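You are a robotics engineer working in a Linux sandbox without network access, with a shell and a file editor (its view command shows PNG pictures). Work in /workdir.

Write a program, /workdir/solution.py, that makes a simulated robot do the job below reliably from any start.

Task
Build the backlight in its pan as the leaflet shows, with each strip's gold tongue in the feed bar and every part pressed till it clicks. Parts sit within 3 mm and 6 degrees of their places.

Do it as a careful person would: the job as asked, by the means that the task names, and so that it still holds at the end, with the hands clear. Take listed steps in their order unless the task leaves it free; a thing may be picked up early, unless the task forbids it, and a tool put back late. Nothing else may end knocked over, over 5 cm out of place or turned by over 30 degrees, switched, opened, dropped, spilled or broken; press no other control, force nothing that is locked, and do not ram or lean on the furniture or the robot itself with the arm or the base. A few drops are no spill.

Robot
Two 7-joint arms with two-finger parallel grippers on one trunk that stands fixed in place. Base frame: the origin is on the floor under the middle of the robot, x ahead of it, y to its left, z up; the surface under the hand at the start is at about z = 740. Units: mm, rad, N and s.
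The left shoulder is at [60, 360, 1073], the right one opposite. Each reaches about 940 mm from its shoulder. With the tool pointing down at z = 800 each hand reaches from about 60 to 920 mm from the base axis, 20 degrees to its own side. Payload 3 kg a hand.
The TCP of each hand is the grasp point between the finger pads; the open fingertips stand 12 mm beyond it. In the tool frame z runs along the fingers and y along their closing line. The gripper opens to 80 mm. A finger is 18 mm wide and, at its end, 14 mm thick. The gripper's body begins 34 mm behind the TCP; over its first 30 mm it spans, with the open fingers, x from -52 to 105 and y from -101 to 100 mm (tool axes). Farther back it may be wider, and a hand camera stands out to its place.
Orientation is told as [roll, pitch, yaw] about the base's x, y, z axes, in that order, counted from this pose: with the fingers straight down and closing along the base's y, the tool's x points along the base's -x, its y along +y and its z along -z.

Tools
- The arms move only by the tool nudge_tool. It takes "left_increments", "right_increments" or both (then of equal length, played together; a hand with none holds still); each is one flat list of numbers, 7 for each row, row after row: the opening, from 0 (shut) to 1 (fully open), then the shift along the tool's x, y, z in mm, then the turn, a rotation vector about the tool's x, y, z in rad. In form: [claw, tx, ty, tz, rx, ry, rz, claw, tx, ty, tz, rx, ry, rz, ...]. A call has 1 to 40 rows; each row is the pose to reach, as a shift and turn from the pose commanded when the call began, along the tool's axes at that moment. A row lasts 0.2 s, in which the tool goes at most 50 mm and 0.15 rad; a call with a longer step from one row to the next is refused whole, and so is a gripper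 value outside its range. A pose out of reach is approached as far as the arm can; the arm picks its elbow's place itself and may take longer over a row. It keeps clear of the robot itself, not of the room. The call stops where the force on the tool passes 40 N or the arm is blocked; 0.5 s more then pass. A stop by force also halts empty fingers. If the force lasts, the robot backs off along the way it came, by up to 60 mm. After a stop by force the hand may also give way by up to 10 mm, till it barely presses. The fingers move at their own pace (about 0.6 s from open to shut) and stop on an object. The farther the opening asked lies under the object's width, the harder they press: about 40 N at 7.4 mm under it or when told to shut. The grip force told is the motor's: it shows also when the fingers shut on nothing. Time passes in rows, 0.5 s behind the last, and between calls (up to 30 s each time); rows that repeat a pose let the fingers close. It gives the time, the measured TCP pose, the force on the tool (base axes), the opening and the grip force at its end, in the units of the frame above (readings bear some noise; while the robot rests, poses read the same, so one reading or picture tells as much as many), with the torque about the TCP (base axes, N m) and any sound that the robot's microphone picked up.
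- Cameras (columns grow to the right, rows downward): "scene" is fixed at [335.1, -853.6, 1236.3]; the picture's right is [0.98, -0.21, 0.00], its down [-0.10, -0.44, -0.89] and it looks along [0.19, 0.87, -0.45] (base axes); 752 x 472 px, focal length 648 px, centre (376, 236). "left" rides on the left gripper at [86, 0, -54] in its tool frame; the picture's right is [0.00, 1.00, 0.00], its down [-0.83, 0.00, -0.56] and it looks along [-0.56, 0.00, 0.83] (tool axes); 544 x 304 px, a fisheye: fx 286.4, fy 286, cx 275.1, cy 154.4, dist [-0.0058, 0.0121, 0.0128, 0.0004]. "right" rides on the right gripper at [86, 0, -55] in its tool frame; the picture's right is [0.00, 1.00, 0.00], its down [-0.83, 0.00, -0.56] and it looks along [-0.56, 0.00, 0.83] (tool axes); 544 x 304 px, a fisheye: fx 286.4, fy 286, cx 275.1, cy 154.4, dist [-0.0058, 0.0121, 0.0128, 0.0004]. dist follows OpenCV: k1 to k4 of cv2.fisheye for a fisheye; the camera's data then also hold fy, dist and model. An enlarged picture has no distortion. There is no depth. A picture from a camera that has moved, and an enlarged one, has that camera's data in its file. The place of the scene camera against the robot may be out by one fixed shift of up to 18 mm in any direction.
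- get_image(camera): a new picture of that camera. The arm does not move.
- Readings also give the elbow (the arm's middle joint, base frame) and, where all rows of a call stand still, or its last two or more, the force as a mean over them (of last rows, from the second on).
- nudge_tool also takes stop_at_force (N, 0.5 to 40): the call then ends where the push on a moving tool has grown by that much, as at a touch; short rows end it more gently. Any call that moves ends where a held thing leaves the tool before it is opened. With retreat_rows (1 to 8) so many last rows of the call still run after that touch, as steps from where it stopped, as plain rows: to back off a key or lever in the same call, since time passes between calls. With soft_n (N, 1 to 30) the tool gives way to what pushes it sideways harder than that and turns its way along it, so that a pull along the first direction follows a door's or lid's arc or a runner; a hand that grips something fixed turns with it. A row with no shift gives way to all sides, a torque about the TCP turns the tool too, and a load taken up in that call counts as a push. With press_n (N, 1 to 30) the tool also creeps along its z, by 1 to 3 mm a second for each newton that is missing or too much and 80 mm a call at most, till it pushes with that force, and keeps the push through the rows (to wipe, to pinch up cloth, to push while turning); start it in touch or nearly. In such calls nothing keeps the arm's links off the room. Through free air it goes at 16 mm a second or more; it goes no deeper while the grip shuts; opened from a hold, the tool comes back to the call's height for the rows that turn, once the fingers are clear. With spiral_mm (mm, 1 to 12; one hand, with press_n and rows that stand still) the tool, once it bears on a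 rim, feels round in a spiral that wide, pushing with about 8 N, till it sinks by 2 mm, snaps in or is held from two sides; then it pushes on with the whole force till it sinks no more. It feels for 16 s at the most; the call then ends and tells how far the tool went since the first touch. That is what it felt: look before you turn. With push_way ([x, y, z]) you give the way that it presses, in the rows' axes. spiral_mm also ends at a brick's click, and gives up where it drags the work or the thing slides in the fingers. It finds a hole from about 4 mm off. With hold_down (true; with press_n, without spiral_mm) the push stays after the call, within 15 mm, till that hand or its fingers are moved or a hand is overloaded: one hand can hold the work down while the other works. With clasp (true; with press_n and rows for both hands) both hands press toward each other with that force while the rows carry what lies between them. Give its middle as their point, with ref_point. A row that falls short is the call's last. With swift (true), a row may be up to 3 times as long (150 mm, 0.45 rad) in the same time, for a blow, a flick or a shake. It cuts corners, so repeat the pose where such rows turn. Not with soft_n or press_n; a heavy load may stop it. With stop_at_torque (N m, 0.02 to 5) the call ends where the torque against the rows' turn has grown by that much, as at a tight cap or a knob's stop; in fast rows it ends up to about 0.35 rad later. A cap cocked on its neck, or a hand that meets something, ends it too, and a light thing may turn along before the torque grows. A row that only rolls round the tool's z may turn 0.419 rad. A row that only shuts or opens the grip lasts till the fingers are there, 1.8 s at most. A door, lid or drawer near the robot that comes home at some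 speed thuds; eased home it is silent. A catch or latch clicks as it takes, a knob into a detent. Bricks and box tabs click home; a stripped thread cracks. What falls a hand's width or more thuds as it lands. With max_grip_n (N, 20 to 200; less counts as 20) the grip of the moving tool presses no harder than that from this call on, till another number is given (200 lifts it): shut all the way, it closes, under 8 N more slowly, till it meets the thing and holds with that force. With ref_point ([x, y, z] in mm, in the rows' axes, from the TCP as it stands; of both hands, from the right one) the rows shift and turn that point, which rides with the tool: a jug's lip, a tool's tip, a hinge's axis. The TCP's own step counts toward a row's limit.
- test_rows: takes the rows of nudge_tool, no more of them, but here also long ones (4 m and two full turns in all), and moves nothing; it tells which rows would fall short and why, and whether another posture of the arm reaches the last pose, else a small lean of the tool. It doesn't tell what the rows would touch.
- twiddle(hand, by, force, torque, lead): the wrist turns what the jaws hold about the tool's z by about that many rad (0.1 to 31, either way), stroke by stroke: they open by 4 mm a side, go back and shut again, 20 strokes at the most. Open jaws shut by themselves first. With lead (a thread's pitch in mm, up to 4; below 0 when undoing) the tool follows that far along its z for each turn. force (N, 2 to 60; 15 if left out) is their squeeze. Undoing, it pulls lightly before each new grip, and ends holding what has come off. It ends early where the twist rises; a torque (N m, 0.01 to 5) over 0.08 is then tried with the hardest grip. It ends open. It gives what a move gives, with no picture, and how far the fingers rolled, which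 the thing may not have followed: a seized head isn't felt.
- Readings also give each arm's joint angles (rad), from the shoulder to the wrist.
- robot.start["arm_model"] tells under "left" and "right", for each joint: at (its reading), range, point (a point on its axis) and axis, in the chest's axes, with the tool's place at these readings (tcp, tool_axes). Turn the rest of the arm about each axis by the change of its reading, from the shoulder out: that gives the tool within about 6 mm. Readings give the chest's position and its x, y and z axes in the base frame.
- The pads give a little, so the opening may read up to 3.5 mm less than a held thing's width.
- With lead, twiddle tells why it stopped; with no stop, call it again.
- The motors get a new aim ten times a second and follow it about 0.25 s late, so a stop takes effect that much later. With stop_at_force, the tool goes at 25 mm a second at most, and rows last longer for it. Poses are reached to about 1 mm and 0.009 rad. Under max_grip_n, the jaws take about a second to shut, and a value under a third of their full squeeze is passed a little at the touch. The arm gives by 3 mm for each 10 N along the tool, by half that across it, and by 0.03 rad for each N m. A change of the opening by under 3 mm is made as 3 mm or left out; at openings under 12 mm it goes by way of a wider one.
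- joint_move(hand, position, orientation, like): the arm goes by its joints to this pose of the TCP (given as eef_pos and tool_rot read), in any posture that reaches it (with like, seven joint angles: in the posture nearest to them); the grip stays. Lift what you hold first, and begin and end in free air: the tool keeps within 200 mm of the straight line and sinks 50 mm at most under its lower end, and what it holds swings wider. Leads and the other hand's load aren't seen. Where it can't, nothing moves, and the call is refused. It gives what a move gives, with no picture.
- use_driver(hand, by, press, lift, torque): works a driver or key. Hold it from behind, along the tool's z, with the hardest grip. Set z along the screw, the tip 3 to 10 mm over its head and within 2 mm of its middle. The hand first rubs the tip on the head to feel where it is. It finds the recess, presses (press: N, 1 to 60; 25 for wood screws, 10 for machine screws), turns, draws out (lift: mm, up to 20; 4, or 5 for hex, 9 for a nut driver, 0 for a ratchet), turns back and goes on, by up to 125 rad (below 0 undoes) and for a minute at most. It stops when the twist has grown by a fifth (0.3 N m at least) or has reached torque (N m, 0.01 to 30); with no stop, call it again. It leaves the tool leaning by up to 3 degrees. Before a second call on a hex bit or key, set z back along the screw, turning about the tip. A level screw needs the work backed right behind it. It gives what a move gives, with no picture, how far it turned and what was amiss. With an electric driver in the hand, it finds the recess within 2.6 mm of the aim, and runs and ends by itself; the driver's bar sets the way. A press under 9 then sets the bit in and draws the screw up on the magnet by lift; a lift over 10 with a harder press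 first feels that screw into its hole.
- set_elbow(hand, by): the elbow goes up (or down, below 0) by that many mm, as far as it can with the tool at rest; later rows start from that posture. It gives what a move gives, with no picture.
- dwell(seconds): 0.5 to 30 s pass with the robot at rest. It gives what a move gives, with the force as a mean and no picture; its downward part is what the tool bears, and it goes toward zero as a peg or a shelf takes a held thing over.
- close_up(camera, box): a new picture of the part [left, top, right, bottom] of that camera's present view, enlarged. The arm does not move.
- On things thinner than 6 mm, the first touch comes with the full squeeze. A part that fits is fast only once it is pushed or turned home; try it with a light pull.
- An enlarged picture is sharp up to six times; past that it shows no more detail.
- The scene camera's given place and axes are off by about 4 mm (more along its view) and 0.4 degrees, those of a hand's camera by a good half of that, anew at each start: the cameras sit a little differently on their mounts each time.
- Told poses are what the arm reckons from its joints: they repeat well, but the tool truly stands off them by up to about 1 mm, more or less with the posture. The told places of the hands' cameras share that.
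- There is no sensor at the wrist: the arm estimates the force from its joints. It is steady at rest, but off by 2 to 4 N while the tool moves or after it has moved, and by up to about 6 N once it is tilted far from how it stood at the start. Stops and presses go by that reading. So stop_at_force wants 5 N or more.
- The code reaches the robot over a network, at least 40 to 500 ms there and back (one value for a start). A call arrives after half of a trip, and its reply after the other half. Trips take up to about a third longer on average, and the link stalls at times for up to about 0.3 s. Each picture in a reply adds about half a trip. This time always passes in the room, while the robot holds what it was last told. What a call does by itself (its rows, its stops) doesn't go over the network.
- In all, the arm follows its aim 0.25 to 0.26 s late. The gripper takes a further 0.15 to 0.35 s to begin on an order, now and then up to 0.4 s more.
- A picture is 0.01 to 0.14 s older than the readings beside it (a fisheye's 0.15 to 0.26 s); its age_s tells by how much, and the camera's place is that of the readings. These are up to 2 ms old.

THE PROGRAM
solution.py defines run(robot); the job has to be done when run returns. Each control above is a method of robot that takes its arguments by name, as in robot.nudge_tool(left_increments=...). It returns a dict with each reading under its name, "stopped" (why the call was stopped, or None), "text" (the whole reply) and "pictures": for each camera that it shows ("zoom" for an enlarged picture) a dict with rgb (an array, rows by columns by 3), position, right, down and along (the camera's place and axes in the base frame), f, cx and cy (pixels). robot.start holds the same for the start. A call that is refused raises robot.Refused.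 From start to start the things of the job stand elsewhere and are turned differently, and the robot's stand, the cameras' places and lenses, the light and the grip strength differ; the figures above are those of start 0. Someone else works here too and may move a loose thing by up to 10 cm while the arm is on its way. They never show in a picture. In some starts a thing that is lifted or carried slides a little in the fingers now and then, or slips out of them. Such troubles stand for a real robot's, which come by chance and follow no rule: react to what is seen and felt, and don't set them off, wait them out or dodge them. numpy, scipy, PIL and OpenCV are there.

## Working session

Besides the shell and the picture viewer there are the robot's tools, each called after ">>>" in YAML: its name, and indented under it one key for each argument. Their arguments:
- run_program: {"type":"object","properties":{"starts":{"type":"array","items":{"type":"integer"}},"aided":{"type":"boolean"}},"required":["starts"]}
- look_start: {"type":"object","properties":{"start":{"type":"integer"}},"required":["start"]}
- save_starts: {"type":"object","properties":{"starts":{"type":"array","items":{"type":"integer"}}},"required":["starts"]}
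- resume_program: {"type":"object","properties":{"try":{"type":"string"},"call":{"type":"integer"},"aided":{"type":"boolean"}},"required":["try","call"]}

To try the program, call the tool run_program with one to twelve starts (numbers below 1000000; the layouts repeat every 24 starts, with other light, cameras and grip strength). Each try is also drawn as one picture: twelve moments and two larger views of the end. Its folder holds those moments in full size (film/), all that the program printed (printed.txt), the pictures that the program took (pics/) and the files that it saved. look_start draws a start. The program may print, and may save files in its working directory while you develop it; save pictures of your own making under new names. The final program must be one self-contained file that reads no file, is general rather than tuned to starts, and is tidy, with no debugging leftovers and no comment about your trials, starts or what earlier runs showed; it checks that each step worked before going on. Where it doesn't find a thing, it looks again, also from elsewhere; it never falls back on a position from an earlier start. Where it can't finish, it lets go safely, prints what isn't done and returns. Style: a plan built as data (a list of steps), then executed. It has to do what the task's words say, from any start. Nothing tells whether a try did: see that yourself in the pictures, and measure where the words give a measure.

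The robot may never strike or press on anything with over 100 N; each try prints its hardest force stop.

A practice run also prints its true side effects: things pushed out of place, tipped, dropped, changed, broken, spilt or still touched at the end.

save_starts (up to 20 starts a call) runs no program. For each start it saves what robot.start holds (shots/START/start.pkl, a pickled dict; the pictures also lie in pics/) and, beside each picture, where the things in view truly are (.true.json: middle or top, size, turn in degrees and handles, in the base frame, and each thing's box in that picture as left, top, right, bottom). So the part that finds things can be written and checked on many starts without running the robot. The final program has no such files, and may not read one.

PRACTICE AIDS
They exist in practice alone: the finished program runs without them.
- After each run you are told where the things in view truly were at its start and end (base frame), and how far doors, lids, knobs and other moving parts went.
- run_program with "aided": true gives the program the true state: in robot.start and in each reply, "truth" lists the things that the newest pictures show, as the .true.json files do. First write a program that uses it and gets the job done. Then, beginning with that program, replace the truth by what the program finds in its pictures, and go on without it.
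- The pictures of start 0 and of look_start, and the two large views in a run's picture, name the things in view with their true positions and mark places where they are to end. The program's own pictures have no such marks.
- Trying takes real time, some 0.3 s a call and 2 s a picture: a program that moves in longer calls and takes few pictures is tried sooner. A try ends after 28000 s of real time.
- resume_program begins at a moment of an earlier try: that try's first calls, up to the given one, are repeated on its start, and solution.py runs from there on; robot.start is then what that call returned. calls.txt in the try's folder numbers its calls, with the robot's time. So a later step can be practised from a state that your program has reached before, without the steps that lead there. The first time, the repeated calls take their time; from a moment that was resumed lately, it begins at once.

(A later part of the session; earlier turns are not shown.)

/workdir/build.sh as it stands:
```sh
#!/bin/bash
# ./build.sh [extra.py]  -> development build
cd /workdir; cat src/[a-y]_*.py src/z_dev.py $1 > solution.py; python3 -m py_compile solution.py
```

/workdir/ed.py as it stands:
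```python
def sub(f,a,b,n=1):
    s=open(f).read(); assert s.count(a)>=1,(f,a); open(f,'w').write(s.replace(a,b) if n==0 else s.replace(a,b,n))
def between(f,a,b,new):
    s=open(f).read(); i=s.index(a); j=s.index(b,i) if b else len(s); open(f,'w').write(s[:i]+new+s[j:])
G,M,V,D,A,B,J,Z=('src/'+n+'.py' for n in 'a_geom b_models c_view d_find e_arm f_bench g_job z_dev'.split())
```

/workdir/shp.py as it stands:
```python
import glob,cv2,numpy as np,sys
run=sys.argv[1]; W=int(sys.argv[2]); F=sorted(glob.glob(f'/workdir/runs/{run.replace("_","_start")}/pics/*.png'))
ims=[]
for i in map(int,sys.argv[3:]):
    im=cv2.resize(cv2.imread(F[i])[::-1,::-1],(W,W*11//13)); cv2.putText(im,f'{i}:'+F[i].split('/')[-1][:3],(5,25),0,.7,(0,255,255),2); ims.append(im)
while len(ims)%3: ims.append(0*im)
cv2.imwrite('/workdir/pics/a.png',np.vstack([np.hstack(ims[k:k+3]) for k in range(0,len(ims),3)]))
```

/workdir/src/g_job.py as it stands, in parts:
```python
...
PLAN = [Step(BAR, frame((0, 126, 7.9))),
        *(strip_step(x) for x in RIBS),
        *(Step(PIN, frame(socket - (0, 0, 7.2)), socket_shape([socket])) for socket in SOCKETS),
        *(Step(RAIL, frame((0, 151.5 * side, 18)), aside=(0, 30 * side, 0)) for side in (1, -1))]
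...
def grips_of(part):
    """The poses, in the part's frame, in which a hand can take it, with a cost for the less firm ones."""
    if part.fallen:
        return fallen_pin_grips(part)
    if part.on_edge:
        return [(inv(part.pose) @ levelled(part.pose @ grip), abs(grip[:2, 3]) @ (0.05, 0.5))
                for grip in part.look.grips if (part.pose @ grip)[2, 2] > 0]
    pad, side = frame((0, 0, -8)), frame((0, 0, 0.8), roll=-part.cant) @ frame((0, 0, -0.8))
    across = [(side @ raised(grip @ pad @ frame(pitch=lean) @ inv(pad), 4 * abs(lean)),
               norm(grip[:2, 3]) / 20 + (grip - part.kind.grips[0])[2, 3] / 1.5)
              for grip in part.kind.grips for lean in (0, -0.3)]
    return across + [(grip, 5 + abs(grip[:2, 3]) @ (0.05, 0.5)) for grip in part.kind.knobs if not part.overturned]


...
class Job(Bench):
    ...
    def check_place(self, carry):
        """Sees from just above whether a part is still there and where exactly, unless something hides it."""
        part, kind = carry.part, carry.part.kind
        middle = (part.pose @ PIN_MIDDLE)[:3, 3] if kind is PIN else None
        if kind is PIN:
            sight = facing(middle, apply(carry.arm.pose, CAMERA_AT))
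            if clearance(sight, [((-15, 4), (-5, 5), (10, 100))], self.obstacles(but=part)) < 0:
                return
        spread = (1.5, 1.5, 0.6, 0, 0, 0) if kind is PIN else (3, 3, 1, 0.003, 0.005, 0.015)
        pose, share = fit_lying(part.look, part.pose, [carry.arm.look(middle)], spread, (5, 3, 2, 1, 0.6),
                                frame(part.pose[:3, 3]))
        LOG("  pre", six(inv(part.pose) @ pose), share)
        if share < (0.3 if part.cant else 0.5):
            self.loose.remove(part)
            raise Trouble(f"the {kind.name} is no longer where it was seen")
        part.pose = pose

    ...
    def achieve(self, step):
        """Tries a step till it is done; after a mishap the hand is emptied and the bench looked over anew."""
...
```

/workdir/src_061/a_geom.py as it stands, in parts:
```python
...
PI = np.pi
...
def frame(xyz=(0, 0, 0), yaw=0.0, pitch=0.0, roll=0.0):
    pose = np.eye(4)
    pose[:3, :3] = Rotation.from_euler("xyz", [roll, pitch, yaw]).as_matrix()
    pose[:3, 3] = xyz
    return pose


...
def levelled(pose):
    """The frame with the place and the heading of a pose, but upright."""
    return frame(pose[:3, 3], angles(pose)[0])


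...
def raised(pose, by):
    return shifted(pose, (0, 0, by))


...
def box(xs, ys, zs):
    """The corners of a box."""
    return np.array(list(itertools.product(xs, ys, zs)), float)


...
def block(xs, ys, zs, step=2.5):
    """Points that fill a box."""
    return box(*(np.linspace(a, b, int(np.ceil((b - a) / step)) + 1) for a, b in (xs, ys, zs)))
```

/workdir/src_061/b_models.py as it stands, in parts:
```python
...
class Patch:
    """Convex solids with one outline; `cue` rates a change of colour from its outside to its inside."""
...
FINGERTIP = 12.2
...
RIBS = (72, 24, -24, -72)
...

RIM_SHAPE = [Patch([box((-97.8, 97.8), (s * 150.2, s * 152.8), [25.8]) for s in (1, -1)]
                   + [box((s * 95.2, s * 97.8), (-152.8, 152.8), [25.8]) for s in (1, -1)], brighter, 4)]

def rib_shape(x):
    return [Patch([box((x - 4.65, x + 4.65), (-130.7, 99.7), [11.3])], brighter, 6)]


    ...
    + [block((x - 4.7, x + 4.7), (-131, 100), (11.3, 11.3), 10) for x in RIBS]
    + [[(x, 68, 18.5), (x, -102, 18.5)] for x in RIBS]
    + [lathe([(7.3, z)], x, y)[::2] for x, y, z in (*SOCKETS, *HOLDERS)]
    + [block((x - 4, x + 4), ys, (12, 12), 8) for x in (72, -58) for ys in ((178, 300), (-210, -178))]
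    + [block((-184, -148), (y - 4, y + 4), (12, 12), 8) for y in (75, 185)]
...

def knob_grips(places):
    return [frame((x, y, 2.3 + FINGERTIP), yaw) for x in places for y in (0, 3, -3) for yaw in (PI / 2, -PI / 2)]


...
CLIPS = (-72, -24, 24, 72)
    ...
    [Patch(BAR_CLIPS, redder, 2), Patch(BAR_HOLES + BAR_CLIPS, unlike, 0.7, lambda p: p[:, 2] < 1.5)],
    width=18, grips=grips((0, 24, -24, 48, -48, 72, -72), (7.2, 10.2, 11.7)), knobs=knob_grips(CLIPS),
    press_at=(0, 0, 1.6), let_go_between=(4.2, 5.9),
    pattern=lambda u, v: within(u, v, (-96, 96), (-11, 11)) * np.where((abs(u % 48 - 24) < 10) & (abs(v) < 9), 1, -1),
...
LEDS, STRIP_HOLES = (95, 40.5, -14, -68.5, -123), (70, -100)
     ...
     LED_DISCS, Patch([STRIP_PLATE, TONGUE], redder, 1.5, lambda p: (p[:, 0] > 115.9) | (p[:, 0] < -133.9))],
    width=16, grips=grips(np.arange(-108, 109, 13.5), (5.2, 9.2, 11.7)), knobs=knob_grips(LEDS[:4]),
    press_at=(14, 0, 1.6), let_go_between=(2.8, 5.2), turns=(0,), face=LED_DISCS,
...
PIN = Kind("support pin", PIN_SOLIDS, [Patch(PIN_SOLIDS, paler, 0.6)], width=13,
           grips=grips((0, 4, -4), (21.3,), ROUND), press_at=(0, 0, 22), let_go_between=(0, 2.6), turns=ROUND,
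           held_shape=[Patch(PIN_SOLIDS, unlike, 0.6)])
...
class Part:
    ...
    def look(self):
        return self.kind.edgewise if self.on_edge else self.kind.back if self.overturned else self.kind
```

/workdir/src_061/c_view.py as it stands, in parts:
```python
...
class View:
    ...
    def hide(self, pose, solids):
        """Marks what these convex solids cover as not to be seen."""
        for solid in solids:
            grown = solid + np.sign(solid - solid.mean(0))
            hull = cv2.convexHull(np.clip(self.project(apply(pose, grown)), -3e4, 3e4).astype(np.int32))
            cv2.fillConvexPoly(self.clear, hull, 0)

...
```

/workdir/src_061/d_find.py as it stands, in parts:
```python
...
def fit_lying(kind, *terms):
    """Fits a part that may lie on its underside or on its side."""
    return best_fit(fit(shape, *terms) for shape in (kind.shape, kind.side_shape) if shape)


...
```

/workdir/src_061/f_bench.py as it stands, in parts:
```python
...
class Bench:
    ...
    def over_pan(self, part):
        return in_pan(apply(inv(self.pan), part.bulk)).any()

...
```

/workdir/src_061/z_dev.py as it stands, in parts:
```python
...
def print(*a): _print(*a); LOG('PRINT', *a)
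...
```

>>> resume_program:
  try: "064_start369"
  call: 62
  aided: true

```text
start 369: the program ran to its end; ended at 147 s after 12 calls; force stops 0; side effects: bl pan is still touched; bl bar is still touched; picture: runs/067_start369/film.png
truly, at the start (base frame, mm): green feed bar middle [519.0, 190.0, 769.0], turned 0.0 degrees; short light strip middle [689.0, 254.0, 768.0], turned 0.0 degrees; short light strip middle [689.0, 300.0, 768.0], turned 180.0 degrees; short light strip middle [689.0, 346.0, 768.0], turned 0.0 degrees; short light strip middle [689.0, -134.0, 768.0], turned 180.0 degrees; white support pin middle [554.0, -37.0, 763.0], turned 97.0 degrees; white support pin middle [546.0, -83.0, 763.0], turned -39.0 degrees; white support pin middle [488.0, 25.0, 763.0], turned -128.0 degrees; white support pin middle [536.0, -188.0, 763.0], turned 76.0 degrees; white support pin middle [565.0, -221.0, 763.0], turned -11.0 degrees; black end rail middle [685.0, -172.0, 758.0], turned 83.0 degrees; black end rail middle [696.0, -228.0, 758.0], turned -94.0 degrees; green polish jar middle [522.0, 412.0, 769.0], turned -90.0 degrees; red screen brush middle [518.0, 472.0, 785.0], turned -90.0 degrees; blue screen spray middle [522.0, -290.0, 795.0], turned -90.0 degrees; yellow swab tube middle [518.0, -348.0, 780.0], turned -90.0 degrees
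truly, at the end (base frame, mm): green feed bar middle [685.0, 199.0, 765.0], turned -90.0 degrees; short light strip middle [689.0, 254.0, 768.0], turned 0.0 degrees; short light strip middle [689.0, 300.0, 768.0], turned 180.0 degrees; short light strip middle [689.0, 346.0, 768.0], turned 0.0 degrees; short light strip middle [689.0, -134.0, 768.0], turned 180.0 degrees; white support pin middle [554.0, -37.0, 763.0], turned 97.0 degrees; white support pin middle [546.0, -83.0, 763.0], turned -39.0 degrees; white support pin middle [488.0, 25.0, 763.0], turned -128.0 degrees; white support pin middle [536.0, -188.0, 763.0], turned 76.0 degrees; white support pin middle [565.0, -221.0, 763.0], turned -11.0 degrees; black end rail middle [685.0, -172.0, 758.0], turned 83.0 degrees; black end rail middle [696.0, -228.0, 758.0], turned -94.0 degrees; backlight pan middle [685.0, 61.0, 765.0], turned -90.0 degrees; green job board middle [757.0, 60.0, 752.0], turned -90.0 degrees; backlight leaflet middle [932.0, 60.0, 885.0], turned -90.0 degrees; green polish jar middle [522.0, 412.0, 769.0], turned -90.0 degrees
t: 138.7
left_eef_pos: [685.6, 185.6, 771.6]
left_tool_rot: [0.004, -0.002, 0.003]
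left_ft_force: [-0.7, -0.9, 3.0]
left_ft_torque: [0.02, 0.0, 0.06]
left_gripper_width: 17.0
left_finger_force: 26.2
left_joint angles: [0.789, 0.864, -0.557, 1.754, 0.653, 0.716, -0.113]
left_elbow: [291.9, 188.1, 1225.0]
right_eef_pos: [342.2, -480.5, 1052.5]
right_tool_rot: [-0.002, 0.005, 0.005]
right_ft_force: [1.1, 0.5, 1.1]
right_ft_torque: [0.06, 0.22, 0.02]
right_gripper_width: 80.0
right_finger_force: 0.1
right_joint angles: [0.002, -0.824, -0.38, 2.793, -0.305, 1.159, -0.141]
right_elbow: [-120.1, -390.8, 1343.9]
left joints allow a turn about the tool's z of: [4.363, -2.443]
chest position: [0.1, -0.1, 1072.9]
chest axes: [[1.0, 0.0, 0.0], [0.0, 1.0, 0.0], [0.0, 0.0, 1.0]]
[-0.7, -1.3, 3.2]
down left [  0.4 125.7  19.3   4.   -2.    2. ] 17.0 None ["{'name': 'green feed bar', 'centre': [685.0, 186.0, 770.0], 'size': [18.0, 176.0, 10.0], 'yaw': 90.0, 'tilt': 1, 'foot_top_z': [765.0, 775.0]}"]
open left [  0.2 124.5  19.    5.    0.    4. ] 20.2 None ["{'name': 'green feed bar', 'centre': [685.0, 198.0, 765.0], 'size': [18.0, 176.0, 10.0], 'yaw': 90.0, 'tilt': 90, 'foot_top_z': [756.0, 774.0]}"]
up left [  0.2 126.2  21.4   4.    0.    4. ] 20.5 None ["{'name': 'green feed bar', 'centre': [685.0, 199.0, 765.0], 'size': [18.0, 176.0, 10.0], 'yaw': -90.0, 'tilt': 95, 'foot_top_z': [755.0, 774.0]}"]
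up left [  0.4 125.9  26.6   4.   -2.    2. ] 21.0 None ["{'name': 'green feed bar', 'centre': [685.0, 199.0, 765.0], 'size': [18.0, 176.0, 10.0], 'yaw': -90.0, 'tilt': 95, 'foot_top_z': [755.0, 774.0]}"]
up left [  0.4 126.   30.6   4.    0.    2. ] 21.0 None ["{'name': 'green feed bar', 'centre': [685.0, 199.0, 765.0], 'size': [18.0, 176.0, 10.0], 'yaw': -90.0, 'tilt': 94, 'foot_top_z': [755.0, 774.0]}"]
seated 0 real 21 cpu 1
```

>>> resume_program:
  try: "064_start360"
  call: 73
  aided: true

```text
start 360: the program ran to its end; ended at 151 s after 12 calls; force stops 0; side effects: none; picture: runs/068_start360/film.png
truly, at the start (base frame, mm): green feed bar middle [469.0, 40.0, 769.0], turned 0.0 degrees; short light strip middle [639.0, 104.0, 768.0], turned 0.0 degrees; short light strip middle [639.0, 150.0, 768.0], turned -180.0 degrees; short light strip middle [639.0, 196.0, 768.0], turned 0.0 degrees; short light strip middle [639.0, -284.0, 768.0], turned -180.0 degrees; white support pin middle [450.0, -289.0, 760.0], turned -145.0 degrees; white support pin middle [503.0, 43.0, 763.0], turned 81.0 degrees; white support pin middle [443.0, -80.0, 763.0], turned 1.0 degrees; white support pin middle [512.0, -132.0, 763.0], turned 133.0 degrees; white support pin middle [472.0, -364.0, 763.0], turned -75.0 degrees; black end rail middle [637.0, -332.0, 758.0], turned -90.0 degrees; black end rail middle [637.0, -378.0, 758.0], turned -90.0 degrees; green polish jar middle [472.0, 262.0, 769.0], turned -90.0 degrees; red screen brush middle [468.0, 322.0, 785.0], turned -90.0 degrees; backlight pan middle [635.0, -90.0, 765.0], turned -90.0 degrees; blue screen spray middle [472.0, -440.0, 795.0], turned -90.0 degrees
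truly, at the end (base frame, mm): green feed bar middle [635.0, 37.0, 766.0], turned -90.0 degrees; short light strip middle [639.0, 104.0, 768.0], turned 0.0 degrees; short light strip middle [639.0, 150.0, 768.0], turned -180.0 degrees; short light strip middle [639.0, 196.0, 768.0], turned 0.0 degrees; short light strip middle [639.0, -284.0, 768.0], turned -180.0 degrees; white support pin middle [450.0, -289.0, 760.0], turned -145.0 degrees; white support pin middle [503.0, 43.0, 763.0], turned 81.0 degrees; white support pin middle [443.0, -80.0, 763.0], turned 1.0 degrees; white support pin middle [512.0, -132.0, 763.0], turned 133.0 degrees; white support pin middle [472.0, -364.0, 763.0], turned -75.0 degrees; black end rail middle [637.0, -332.0, 758.0], turned -90.0 degrees; black end rail middle [637.0, -378.0, 758.0], turned -90.0 degrees; backlight pan middle [635.0, -89.0, 765.0], turned -90.0 degrees; green job board middle [707.0, -90.0, 752.0], turned -90.0 degrees; green polish jar middle [472.0, 262.0, 769.0], turned -90.0 degrees; backlight leaflet middle [882.0, -90.0, 885.0], turned -90.0 degrees
t: 143.9
left_eef_pos: [340.5, 479.9, 1049.7]
left_tool_rot: [-0.002, 0.003, 0.002]
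left_ft_force: [-0.6, -0.2, -0.2]
left_ft_torque: [-0.17, 0.04, 0.03]
left_gripper_width: 80.1
left_finger_force: 0.1
left_joint angles: [0.155, -0.885, -0.525, 2.794, -0.429, 1.199, -0.028]
left_elbow: [-131.0, 432.0, 1328.1]
right_eef_pos: [611.2, 35.7, 771.6]
right_tool_rot: [-0.002, -0.005, -0.002]
right_ft_force: [-0.7, -1.6, 1.7]
right_ft_torque: [0.04, 0.02, 0.05]
right_gripper_width: 16.8
right_finger_force: 24.8
right_joint angles: [0.716, 0.822, -0.101, 1.653, 0.113, 0.668, 0.557]
right_elbow: [282.9, -177.8, 1227.9]
right joints allow a turn about the tool's z of: [1.92, -4.712]
chest position: [-0.1, -0.0, 1073.1]
chest axes: [[1.0, 0.0, 0.0], [0.0, 1.0, 0.0], [0.0, 0.0, 1.0]]
[-0.3, -1.9, 2.1]
down right [-74.1 -24.2  19.3  -2.   -5.   -3. ] 16.8 None ["{'name': 'green feed bar', 'centre': [635.0, 36.0, 770.0], 'size': [18.0, 176.0, 10.0], 'yaw': -90.0, 'tilt': 0, 'foot_top_z': [765.0, 775.0]}"]
open right [-73.7 -24.5  19.7   3.   -7.   -3. ] 19.9 None ["{'name': 'green feed bar', 'centre': [636.0, 36.0, 768.0], 'size': [18.0, 176.0, 10.0], 'yaw': -90.0, 'tilt': 2, 'foot_top_z': [760.0, 776.0]}"]
up right [-74.4 -23.8  22.2  -2.   -3.   -3. ] 20.6 None ["{'name': 'green feed bar', 'centre': [635.0, 37.0, 766.0], 'size': [18.0, 176.0, 10.0], 'yaw': -90.0, 'tilt': 0, 'foot_top_z': [761.0, 771.0]}"]
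up right [-73.8 -23.9  27.   -2.   -5.   -3. ] 21.0 None ["{'name': 'green feed bar', 'centre': [635.0, 37.0, 766.0], 'size': [18.0, 176.0, 10.0], 'yaw': -90.0, 'tilt': 0, 'foot_top_z': [761.0, 771.0]}"]
up right [-74.3 -23.9  30.7  -2.   -5.   -3. ] 21.0 None ["{'name': 'green feed bar', 'centre': [635.0, 37.0, 766.0], 'size': [18.0, 176.0, 10.0], 'yaw': -90.0, 'tilt': 0, 'foot_top_z': [761.0, 771.0]}"]
seated 0 real 18 cpu 1
```

```bash
cd /workdir && python - <<'P'
import glob,re,numpy as np,collections
n=collections.Counter(); 
for f in sorted(glob.glob('runs/0[2-6]*/log.txt')):
    kind=None;g=None
    for l in open(f):
        m=re.search(r'\] (feed bar|light strip|support pin|end rail) at',l)
        if m: kind=m[1]
        m=re.search(r'option \S+ \w+ \[(.*?)\]',l)
        if m: g=m[1].split(); first=True
        m=re.search(r'hold \[(.*?)\] (\S+)',l)
        if m and kind in('feed bar','light strip') and g:
            v=np.array(m[1].split(),float); n[kind,g[-1]]+=first; first=False
            if abs(v[2])>1.3 or abs(v[4])>25 or abs(v[0])>2: print(f[5:17],kind,g,v.round(1),m[2])
        if 'PRINT' in l and kind in('feed bar','light strip') and ('left the tool' in l or 'slipped' in l): print(f[5:17],kind,g,'OUT')
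print(n)
P
```

```text
020_start124 light strip ['-24.64', '6.04'] [  2.8   0.   -2.   -0.  -13.5   0.3] 0.65
020_start124 light strip ['-24.64', '6.04'] [-2.   0.   1.4 -0.2 -0.4 -3.6] 0.88
020_start126 light strip ['27.', '5.2'] [ 0.1  0.2  1.5  0.9  6.1 -6.3] 0.86
020_start142 light strip ['0.', '5.2'] [ 0.1  0.1  1.5 -0.2 -0.2  0.3] 0.96
028_start146 feed bar ['0.', '7.2'] OUT
028_start149 feed bar ['0.', '7.2'] [  0.4  -0.1   1.6   0.4 -93.4   0.5] 0.66
028_start149 feed bar ['0.', '7.2'] [-0.7 -0.  -1.7  0.9 92.2  6.3] 0.71
028_start150 light strip ['27.', '5.2'] [ 0.5 -0.  -0.4  1.  60.  -1. ] 0.92
028_start157 feed bar ['0.', '7.2'] [  0.7   0.1   1.8  -1.4 -80.9  -4.8] 0.61
028_start157 light strip ['27.', '5.2'] [ 0.7  0.3 -0.4 -2.  52.7 -0.4] 0.94
028_start165 light strip ['27.', '5.2'] OUT
028_start165 light strip ['40.5', '11.7'] [ 0.1 -0.1  1.5  0.3  0.4  2.8] 0.93
030_start169 light strip ['-27.', '5.2'] [-0.1  0.  -0.5 -1.  79.3 -2.5] 0.82
030_start169 light strip ['-27.', '5.2'] [ 0.3 -0.  -0.1 -0.8 26.8 -2.7] 0.83
030_start169 light strip ['-27.', '5.2'] [ -0.1  -0.    0.2   0.9 -26.4   0.1] 0.92
030_start169 light strip ['-27.', '5.2'] [ -0.   -0.    0.2   0.7 -29.   -1.4] 0.91
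030_start169 light strip ['-27.', '5.2'] [ -0.1   0.    0.2   0.9 -27.   -0.4] 0.97
030_start169 light strip ['40.5', '5.2'] [ -0.4  -0.    0.4   0.8 -29.   -1.7] 0.87
030_start169 light strip ['40.5', '5.2'] [ -0.1  -0.    0.1   0.8 -26.5  -1. ] 0.89
030_start169 light strip ['40.5', '5.2'] [  0.   -0.1  -0.    0.8 -35.3  -2.7] 0.73
030_start169 light strip ['40.5', '5.2'] [ -0.2  -0.1   0.2   1.  -31.4  -3.5] 0.75
030_start169 light strip ['40.5', '5.2'] [ -0.3  -0.    0.3   1.2 -41.1   2.4] 0.76
030_start169 light strip ['40.5', '5.2'] [ -0.2   0.    0.4   1.  -30.1   0.3] 0.78
030_start172 light strip ['-27.', '5.2'] [ -0.7  -0.   -0.    0.  -49.8  -2.5] 0.96
030_start172 light strip ['-27.', '5.2'] [ -0.4   0.1   0.7  -1.1 -66.6  -2.2] 0.97
030_start172 light strip ['-27.', '5.2'] [ -0.3   0.    0.5  -1.3 -36.9   5.7] 0.96
030_start176 light strip ['0.', '5.2'] [ 0.1  0.   1.5 -0.9  0.5  4.4] 0.97
031_start241 feed bar ['0.', '7.2'] [  0.5   0.    1.8  -0.3 -95.6  -4.2] 0.66
031_start242 feed bar ['0.', '7.2'] OUT
031_start243 light strip ['-27.', '5.2'] [ 1.1 -0.  -0.   0.4 72.1  0.6] 0.98
031_start247 light strip ['-27.', '5.2'] [ 1.3 -0.  -0.2  0.1 80.6  2. ] 0.86
031_start248 feed bar ['0.', '7.2'] [  0.4   0.    1.9  -0.1 -94.    0.4] 0.66
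031_start249 feed bar ['0.', '7.2'] [-0.   0.1 -2.1 -1.1 -0.1  1. ] 0.77
031_start249 light strip ['-27.', '5.2'] [ -0.    0.1  -0.4  -0.1 -37.9  -7. ] 0.97
034_start252 light strip ['-27.', '5.2'] [ 0.1 -0.  -1.1  0.4 35.6  2.8] 0.99
034_start253 light strip ['0.', '5.2'] [-0.4  0.  -1.9 -0.6 -6.5 -5.9] 0.99
034_start260 light strip ['27.', '5.2'] [ 0.2  0.  -0.7  0.  40.9 -1. ] 0.94
034_start261 feed bar ['0.', '7.2'] [ 1.000e+00  1.000e-01  2.400e+00 -1.000e-01 -1.032e+02 -4.700e+00] 0.62
034_start263 light strip ['-27.', '5.2'] [ 0.1 -0.   0.1  0.1 54.3 -2.8] 1.0
038_start268 feed bar ['0.', '7.2'] [ 0.   0.1 -1.7 -1.3 -6.6  0.2] 0.69
038_start268 light strip ['13.5', '11.7'] [ 0.2  0.  -1.4 -0.  21.   4.7] 0.99
038_start268 light strip ['-27.', '5.2'] [ -0.4   0.1  -4.4  -1.2 -65.7  -3.6] 0.98
038_start274 feed bar ['-24.', '10.2'] [ -1.3   0.1   0.3  -1.1 -47.8   1.4] 0.84
038_start274 light strip ['27.', '5.2'] [ 0.8  0.  -1.1  1.5 83.9 -0. ] 0.94
038_start280 light strip ['-27.', '5.2'] [ 0.4 -0.   0.3  0.3 69.4 -1.2] 0.99
039_start265 feed bar ['0.', '7.2'] OUT
039_start269 feed bar ['0.', '7.2'] [  0.6  -0.1   2.2   0.3 -88.8  -0.9] 0.65
039_start269 feed bar ['0.', '7.2'] [-0.   0.1 -2.3  0.2 63.1  4.4] 0.69
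039_start285 feed bar ['0.', '7.2'] [-1.3  0.   1.5  0.7 -5.7 -1.8] 0.68
041_start289 feed bar ['0.', '7.2'] [ 0.2  0.2 -5.2  0.  95.9  4.2] 0.65
041_start294 feed bar ['0.', '7.2'] [  1.3  -0.    1.9   0.  -92.6  -6.7] 0.59
041_start294 feed bar ['0.', '7.2'] [-1.3 -0.1 -1.6  1.5  8.9  5.2] 0.76
041_start295 light strip ['27.', '5.2'] [-0.   0.1 -0.4 -0.3 38.1 -3.6] 0.94
042_start0/l feed bar ['-40.5', '5.2'] OUT
042_start1/l feed bar ['0.', '7.2'] OUT
042_start1/l light strip ['-27.', '5.2'] [ 0.4 -0.   0.1 -0.4 26.  -2.8] 0.98
042_start16/ light strip ['0.', '11.7'] OUT
042_start16/ light strip ['81.', '11.7'] [ -0.5  -0.1   0.5  -0.  -56.7   3.3] 0.98
044_start0/l feed bar ['-24.', '7.2'] [ 0.4 -0.  -1.6  0.8 68.  -3.6] 0.81
044_start0/l light strip ['-27.', '5.2'] [ 0.1 -0.   0.1  1.  59.  -2.7] 0.9
044_start0/l light strip ['-27.', '5.2'] [ 0.1 -0.   0.2  0.6 51.9 -2.9] 0.63
044_start0/l light strip ['-27.', '5.2'] [ 0.2  0.   0.2  0.4 39.9  1.4] 0.74
044_start0/l light strip ['27.', '5.2'] [-0.2 -0.1  0.4  0.2 52.1  1.8] 0.81
044_start0/l light strip ['27.', '5.2'] [ 1.  -0.2 -0.4  0.4 50.2 -0.8] 0.74
044_start0/l light strip ['27.', '5.2'] [ 1.4  0.1 -0.4  0.  49.8  0.9] 0.78
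044_start0/l light strip ['27.', '5.2'] [-0.6  0.   0.7 -0.2 47.8 -1. ] 0.65
044_start0/l light strip ['27.', '5.2'] [-2.2  0.1  2.  -0.  69.3  1.3] 0.61
044_start0/l light strip ['27.', '5.2'] [ 5.1  0.  -3.  -0.6 -6.6 -6.2] 0.55
044_start0/l light strip ['27.', '5.2'] [ 6.4  0.  -2.8  0.1 -2.4  2.3] 0.62
044_start0/l light strip ['27.', '5.2'] [ -0.3   0.1   0.2  -1.4 -64.   -2.4] 0.91
044_start0/l light strip ['27.', '5.2'] [ -0.2   0.    0.2  -1.6 -56.6  -0.5] 0.91
044_start0/l light strip ['27.', '5.2'] [ -0.3  -0.    0.4  -0.8 -59.4   0.1] 0.92
044_start0/l light strip ['27.', '5.2'] [ -0.3   0.    0.4  -0.5 -44.5  -6. ] 0.99
044_start0/l light strip ['27.', '5.2'] [ -0.4  -0.    0.4   0.2 -59.3   4.1] 0.97
044_start0/l light strip ['27.', '5.2'] [ -0.4  -0.    0.3   1.8 -72.4  -5.3] 0.97
044_start0/l light strip ['27.', '5.2'] [ -0.1   0.    0.1   0.5 -31.7  -1.9] 0.81
044_start0/l light strip ['-40.5', '5.2'] [ 0.4 -0.   0.2  2.  64.1 -0.6] 0.87
044_start0/l light strip ['-40.5', '5.2'] [ 0.2  0.   0.2  1.2 38.9  0.3] 0.82
044_start0/l light strip ['-40.5', '5.2'] [ 0.4 -0.   0.4  1.8 50.7 -1.7] 0.74
044_start0/l light strip ['-27.', '5.2'] [ -0.5   0.    0.5  -1.  -65.   -1.2] 0.95
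044_start0/l light strip ['-27.', '5.2'] [ -0.4   0.    0.5  -1.5 -65.8  -2.4] 0.94
044_start0/l light strip ['-27.', '5.2'] [ -0.2  -0.    0.2  -1.  -35.   -1.9] 0.96
044_start0/l light strip ['-27.', '5.2'] [ -0.3   0.    0.6  -1.3 -37.    4.3] 0.99
044_start39/ feed bar ['0.', '7.2'] [-0.4  0.1 -3.2 -0.5 36.6  1.4] 0.67
044_start39/ light strip ['27.', '5.2'] [ -0.3   0.    0.2  -2.  -71.9  -1.2] 0.98
044_start39/ light strip ['27.', '5.2'] [ -0.3   0.1   0.2  -1.6 -65.9  -0.6] 0.96
044_start39/ light strip ['27.', '5.2'] [ -0.2  -0.    0.5  -1.7 -26.8  -3.6] 0.97
044_start39/ light strip ['-27.', '5.2'] [ 0.1 -0.  -0.   1.  28.1 -2.8] 0.98
044_start39/ light strip ['-27.', '5.2'] [ 0.3  0.   0.1  0.8 54.8 -1. ] 0.92
044_start39/ light strip ['27.', '5.2'] [ 0.3 -0.1  0.2  0.5 68.3 -2. ] 0.82
044_start39/ light strip ['27.', '5.2'] [ 0.3 -0.2  0.3  0.1 61.2 -0.8] 0.8
044_start39/ light strip ['27.', '5.2'] [ 0.2  0.1  0.4 -0.2 33.5  2.5] 0.67
044_start39/ light strip ['-40.5', '5.2'] [ 0.4 -0.   0.6  1.3 66.5 -0.6] 0.82
044_start39/ light strip ['40.5', '5.2'] [ 0.4 -0.   0.1 -0.  65.6 -2.1] 0.85
044_start39/ light strip ['40.5', '5.2'] [ 0.4  0.   0.3  0.1 56.9 -0.2] 0.77
044_start39/ light strip ['40.5', '5.2'] [ 0.7  0.1  0.2 -0.1 52.2  2. ] 0.73
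044_start39/ light strip ['40.5', '5.2'] [  2.1  -0.   -1.3   0.2 -18.1  -2.3] 0.68
044_start39/ light strip ['40.5', '5.2'] [-2.7 -0.   1.8  0.2 19.5  2.8] 0.64
044_start42/ feed bar ['-40.5', '5.2'] OUT
044_start6/l feed bar ['0.', '7.2'] [  0.8  -0.    2.8  -0.2 -92.4  -7. ] 0.68
044_start6/l feed bar ['0.', '7.2'] [-1.   0.  -1.2  0.6 27.   1.9] 0.82
044_start8/l light strip ['-27.', '5.2'] [ 0.7 -0.1 -0.3  0.9 52.6 -1.8] 0.94
045_start302 light strip ['27.', '5.2'] [-0.   0.   1.4  1.3  8.7  0.7] 0.94
045_start303 light strip ['27.', '5.2'] [ 0.5  0.1 -0.4 -0.2 64.6 -3.2] 0.95
045_start303 light strip ['27.', '5.2'] [ 0.   0.1 -3.7 -1.2 26.4 -0.7] 0.94
047_start305 light strip ['27.', '5.2'] [ 0.8  0.1 -0.3 -0.2 61.2 -1.8] 0.95
047_start306 light strip ['27.', '5.2'] [ 0.2  0.1 -0.5 -0.6 61.4  0.2] 0.92
053_start332 light strip ['0.', '5.2'] [-0.1  0.   1.4  0.   1.1  0.3] 0.98
062_start347 feed bar ['0.', '7.2'] [ 0.  -0.1 -3.1  0.8 40.8 -0.8] 0.74
062_start347 light strip ['27.', '5.2'] [ 1.2  0.1  0.4 -0.3 63.3  1. ] 0.93
062_start347 light strip ['27.', '5.2'] [ 0.5  0.  -0.1 -0.4 61.3  4.6] 0.93
062_start350 light strip ['27.', '5.2'] OUT
062_start350 light strip ['27.', '5.2'] [  0.2   0.1   0.   -1.1 -56.5  -3.6] 0.94
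062_start352 light strip ['27.', '5.2'] [ 0.2  0.  -0.6 -0.  35.3  5.5] 0.94
062_start354 light strip ['-27.', '5.2'] [ -0.2   0.2  -0.4  -1.5 -63.5  -4.6] 0.94
062_start356 feed bar ['0.', '7.2'] [ 0.7 -0.  -1.8 -0.5 -1.2 -0.5] 0.73
062_start358 light strip ['27.', '5.2'] [ 0.5  0.  -0.  -0.4 35.8  0.9] 0.95
Counter({('light strip', '5.2'): 612, ('feed bar', '7.2'): 161, ('light strip', '9.2'): 15, ('light strip', '11.7'): 9, ('feed bar', '10.2'): 3, ('light strip', '6.04'): 1, ('light strip', '12.54'): 1})
```

```bash
cd /workdir && cp -r src src_064 && python - <<'P'
from ed import *
sub(M,'''    + [[(x, 68, 18.5), (x, -102, 18.5)] for x in RIBS]
''','''    + [[(x, 68, 18.5), (x, -102, 18.5)] for x in RIBS]
    + [block((-84, 84), (121.3, 130.7), (7.7, 7.7), 10), [(48, 126, 15), (-48, 126, 15)]]
''')
sub(M,'''    return [frame((x, y, 2.3 + FINGERTIP), yaw) for x in places for y in (0, 3, -3) for yaw in (PI / 2, -PI / 2)]''',
'''    """Poses of the fingertips on both sides of a clip or a lens."""
    return [frame(place, yaw) for place in box(places, (0, 3, -3, 6, -6), heights) for yaw in (PI / 2, -PI / 2)]''')
sub(M,'def knob_grips(places):','def knob_grips(places, heights):')
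sub(M,'knobs=knob_grips(CLIPS),\n    press_at=(0, 0, 1.6), let_go_between=(4.2, 5.9),','knobs=knob_grips(CLIPS, (2.3, 4, 5.7)),\n    press_at=(0, 0, 1.6), let_go_between=(3.2, 5.0),')
sub(M,'(7.2, 10.2, 11.7))','(9.7, 11.7))')
sub(M,'knob_grips(LEDS[:4])','knob_grips(LEDS[:4], [2.3])')
sub(J,'''    return across + [(grip, 5 + abs(grip[:2, 3]) @ (0.05, 0.5)) for grip in part.kind.knobs if not part.overturned]''',
'''    return across + [(inv(part.pose) @ raised(levelled(part.pose @ tips), FINGERTIP + 9 * abs(np.sin(part.cant))),
                      2.7 + abs(tips[:3, 3]) @ (0.05, 0.5, 1)) for tips in part.kind.knobs if not part.overturned]''')
P
cat > x_bar2.py <<'P'

def main(job):
    global ATTEMPTS
    ATTEMPTS = 3
    job.achieve(PLAN[0])
P
python mkres.py 065_369 21 x_bar2.py
```

```text
(no output)
```

>>> resume_program:
  try: "064_start369"
  call: 69

```text
start 369: the program ran to its end; ended at 307 s after 71 calls; force stops 0; side effects: none; picture: runs/069_start369/film.png
truly, at the start (base frame, mm): green feed bar middle [519.0, 190.0, 769.0], turned 0.0 degrees; short light strip middle [689.0, 254.0, 768.0], turned 0.0 degrees; short light strip middle [689.0, 300.0, 768.0], turned 180.0 degrees; short light strip middle [689.0, 346.0, 768.0], turned 0.0 degrees; short light strip middle [689.0, -134.0, 768.0], turned 180.0 degrees; white support pin middle [554.0, -37.0, 763.0], turned 97.0 degrees; white support pin middle [546.0, -83.0, 763.0], turned -39.0 degrees; white support pin middle [488.0, 25.0, 763.0], turned -128.0 degrees; white support pin middle [536.0, -188.0, 763.0], turned 76.0 degrees; white support pin middle [565.0, -221.0, 763.0], turned -11.0 degrees; black end rail middle [685.0, -172.0, 758.0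], turned 83.0 degrees; black end rail middle [696.0, -228.0, 758.0], turned -94.0 degrees; green polish jar middle [522.0, 412.0, 769.0], turned -90.0 degrees; red screen brush middle [518.0, 472.0, 785.0], turned -90.0 degrees; blue screen spray middle [522.0, -290.0, 795.0], turned -90.0 degrees; yellow swab tube middle [518.0, -348.0, 780.0], turned -90.0 degrees
truly, at the end (base frame, mm): green feed bar middle [685.0, 187.0, 765.0], turned 90.0 degrees; short light strip middle [689.0, 254.0, 768.0], turned 0.0 degrees; short light strip middle [689.0, 300.0, 768.0], turned 180.0 degrees; short light strip middle [689.0, 346.0, 768.0], turned 0.0 degrees; short light strip middle [689.0, -134.0, 768.0], turned 180.0 degrees; white support pin middle [554.0, -37.0, 763.0], turned 97.0 degrees; white support pin middle [546.0, -83.0, 763.0], turned -39.0 degrees; white support pin middle [488.0, 25.0, 763.0], turned -128.0 degrees; white support pin middle [536.0, -188.0, 763.0], turned 76.0 degrees; white support pin middle [565.0, -221.0, 763.0], turned -11.0 degrees; black end rail middle [685.0, -172.0, 758.0], turned 83.0 degrees; black end rail middle [696.0, -228.0, 758.0], turned -94.0 degrees; backlight pan middle [685.0, 61.0, 765.0], turned -90.0 degrees; green job board middle [757.0, 60.0, 752.0], turned -90.0 degrees; backlight leaflet middle [932.0, 60.0, 885.0], turned -90.0 degrees; green polish jar middle [522.0, 412.0, 769.0], turned -90.0 degrees
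seated 1 real 193 cpu 67
```

```bash
cd /workdir && cut -c1-230 runs/069*/log.txt
```

```text
[v5 c14]   parked left [ 0.35 -1.   -0.7   2.78 -0.6   1.28  0.11]
[v5 c15]   untangled [-0.19 -0.8  -0.21  2.82 -0.16  1.12 -0.26] [-0.2 -0.4 -0.5  0.   0.   0. ]
[v10 c25]   pan [ 0.16  0.47  0.    0.    0.   -0.51] 0.75
[v10 c25] survey rail(-1,-232,0) rail(10,-289,0) trip(4,194,12) trip(4,240,12) trip(4,-194,13) trip(4,286,12)  bar(1,137,6)  pin(-140,-143,0)  pin(-120,-283,0)  pin(-130,-97,0)  pin(-150,-248,0)  pin(-198,-36,0)
[v10 c25] feed bar at (0, 126) of the pan
[v10 c26]   parked right [-0.02 -0.83 -0.37  2.81 -0.3   1.15 -0.14]
[v10 c26]   option 11.22 left [-23.95  16.51] [-23.12 138.02  23.05  -1.57   0.  ] [-125.51  -60.42  247.75    0.      0.  ]
[v11 c29]   pre [-0.48 -0.64  0.2  -0.12  3.26  2.32] 0.33
[v11 c39]   at [-0.09  0.33  0.03  1.81  2.14 -3.29]
[v11 c40]   joints left [ 0.24  0.68  0.02  1.9  -0.03  0.56 -1.29]
[v11 c40]   gripped 18.2 [-0.2   0.32 -0.   -0.   -0.    2.  ]
[v11 c46]   option 5.7 left [0.  9.7] [ 0. 38. 21.  0. -0.] [  0.  126.   17.6   0.   -0. ]
[v12 c49]   pre [ 0.32 -0.17  0.87  0.07 -0.44 -4.48] 0.98
[v12 c51]   at [ 0.33 -0.21  0.67 -3.07  0.44 -0.98]
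[v12 c52]   joints left [ 0.61  0.83 -0.24  1.65  0.28  0.69  0.23]
[v12 c52]   gripped 17.0 [-0.   -0.11  0.1   0.   -0.02  8.  ]
[v12 c54]   joints left [ 0.51  0.72 -0.25  1.8   0.27  0.66  0.1 ]
[v13 c55]   hold [ 0.08  0.04  0.01 -0.17  0.4  -7.37] 0.83
[v13 c55]   pan [-0.35  0.27 -0.01  0.    0.   -1.71] 0.73
[v13 c65]   down 2.8 [-0.31  0.18  2.8  -0.11 -0.06 -2.13] False
[v13 c70]   press 24 0.16 [0.53 0.15] 1 [-1.3  1.3  2.9]
```

```bash
cd /workdir && python - <<'P'
from ed import *
between(M,'RIM_SHAPE = [Patch','\n\ndef rib_shape','''WALLS = [box(xs, ys, (0, 25.8)) for s in (1, -1)
         for xs, ys in (((-97.8, 97.8), (s * 150.2, s * 152.8)), ((s * 95.2, s * 97.8), (-152.8, 152.8)))]
RIM_SHAPE = [Patch([wall[1::2] for wall in WALLS], brighter, 4)]
''')
sub(J,'''        spread = (1.5, 1.5, 0.6, 0, 0, 0) if kind is PIN else (3, 3, 1, 0.003, 0.005, 0.015)
        pose, share = fit_lying(part.look, part.pose, [carry.arm.look(middle)], spread, (5, 3, 2, 1, 0.6),
                                frame(part.pose[:3, 3]))
''','''        view = carry.arm.look(middle)
        if self.over_pan(part):
            camera = (inv(self.pan) @ view.camera)[:3, 3]
            view.hide(self.pan, [wall for wall in WALLS if (camera - wall.mean(0))[:2] @ wall.mean(0)[:2] > 0])
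        spread = (1.5, 1.5, 0.6, 0, 0, 0) if kind is PIN else (3, 3, 1, 0.003, 0.005, 0.015)
        pose, share = fit_lying(part.look, part.pose, [view], spread, (5, 3, 2, 1, 0.6), frame(part.pose[:3, 3]))
''')
P
python mkres.py 065_360 21 x_bar2.py
```

```text
(no output)
```

>>> resume_program:
  try: "064_start360"
  call: 81

```text
start 360: the program ran to its end; ended at 289 s after 71 calls; force stops 0; side effects: none; picture: runs/070_start360/film.png
truly, at the start (base frame, mm): green feed bar middle [469.0, 40.0, 769.0], turned 0.0 degrees; short light strip middle [639.0, 104.0, 768.0], turned 0.0 degrees; short light strip middle [639.0, 150.0, 768.0], turned -180.0 degrees; short light strip middle [639.0, 196.0, 768.0], turned 0.0 degrees; short light strip middle [639.0, -284.0, 768.0], turned -180.0 degrees; white support pin middle [450.0, -289.0, 760.0], turned -145.0 degrees; white support pin middle [503.0, 43.0, 763.0], turned 81.0 degrees; white support pin middle [443.0, -80.0, 763.0], turned 1.0 degrees; white support pin middle [512.0, -132.0, 763.0], turned 133.0 degrees; white support pin middle [472.0, -364.0, 763.0], turned -75.0 degrees; black end rail middle [637.0, -332.0, 758.0], turned -90.0 degrees; black end rail middle [637.0, -378.0, 758.0], turned -90.0 degrees; green polish jar middle [472.0, 262.0, 769.0], turned -90.0 degrees; red screen brush middle [468.0, 322.0, 785.0], turned -90.0 degrees; backlight pan middle [635.0, -90.0, 765.0], turned -90.0 degrees; blue screen spray middle [472.0, -440.0, 795.0], turned -90.0 degrees
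truly, at the end (base frame, mm): green feed bar middle [635.0, 37.0, 765.0], turned -90.0 degrees; short light strip middle [639.0, 104.0, 768.0], turned 0.0 degrees; short light strip middle [639.0, 150.0, 768.0], turned -180.0 degrees; short light strip middle [639.0, 196.0, 768.0], turned 0.0 degrees; short light strip middle [639.0, -284.0, 768.0], turned -180.0 degrees; white support pin middle [450.0, -289.0, 760.0], turned -145.0 degrees; white support pin middle [503.0, 43.0, 763.0], turned 81.0 degrees; white support pin middle [443.0, -80.0, 763.0], turned 1.0 degrees; white support pin middle [512.0, -132.0, 763.0], turned 133.0 degrees; white support pin middle [472.0, -364.0, 763.0], turned -75.0 degrees; black end rail middle [637.0, -332.0, 758.0], turned -90.0 degrees; black end rail middle [637.0, -378.0, 758.0], turned -90.0 degrees; backlight pan middle [635.0, -89.0, 765.0], turned -90.0 degrees; green job board middle [707.0, -90.0, 752.0], turned -90.0 degrees; backlight leaflet middle [882.0, -90.0, 885.0], turned -90.0 degrees; green polish jar middle [472.0, 262.0, 769.0], turned -90.0 degrees
seated 1 real 142 cpu 17
```

```bash
cd /workdir && cut -c1-200 runs/070*/log.txt; ls runs/064_start363/pics/*.png | wc -l; python shp.py 064_363 650 -10 -9 -8 -7 -4 -2
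```

```text
[v5 c14]   parked right [-0.   -0.83 -0.38  2.81 -0.31  1.15 -0.14]
[v10 c24]   pan [0.06 0.69 0.   0.   0.   0.32] 0.82
[v10 c24] survey rail(1,-243,0) rail(1,-289,0) trip(4,-195,12) trip(4,194,12) trip(3,240,12) trip(3,286,12)  bar(0,125,13)  pin(-123,-43,0)  pin(-186,-199,-7)  pin(-163,-275,0)  pin(-132,132,0)  pin(-
[v10 c24] feed bar at (0, 126) of the pan
[v10 c24]   option 7.42 left [-24.65  14.48] [-23.47 124.46  29.01  -1.54   0.  ] [-75.6   88.99 247.85  -0.     0.  ]
[v11 c27]   pre [-0.02 -0.26 -0.63 -0.24  0.23  0.18] 0.92
[v11 c33]   at [0.26 0.15 0.46 0.23 2.23 2.36]
[v11 c34]   joints left [ 0.52  0.71  0.02  1.83 -0.02  0.6  -0.99]
[v11 c34]   gripped 18.2 [ 0.2   0.14 -0.1  -2.   -0.   -0.  ]
[v11 c40]   option 5.8 left [0.  9.7] [ 0. 38. 21.  0. -0.] [  0.  126.   17.6   0.   -0. ]
[v12 c43]   pre [ 1.25 -0.51  0.67  0.02 -2.95  8.97] 0.98
[v12 c53]   at [-0.06  0.42 -0.22 -0.01  0.95 -1.01]
[v12 c54]   joints left [ 0.83  0.92 -0.26  1.5   0.29  0.76  0.48]
[v12 c54]   gripped 16.8 [-0.2   0.42 -0.2  -0.   -7.    0.  ]
[v12 c56]   joints left [ 0.75  0.74 -0.26  1.75  0.28  0.68  0.34]
[v13 c57]   hold [ 0.45  0.03  0.2  -1.    5.87  0.29] 0.75
[v13 c57]   pan [-0.41 -0.14  0.03  0.    0.    0.93] 0.81
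[v13 c62]   down 3.44 [ 0.18 -0.12  3.44 -3.    2.92 -0.67] False
[v13 c70]   press 24 0.22 [-1.15  0.05] 1 [ 0.6 -0.2  2.2]
263
```

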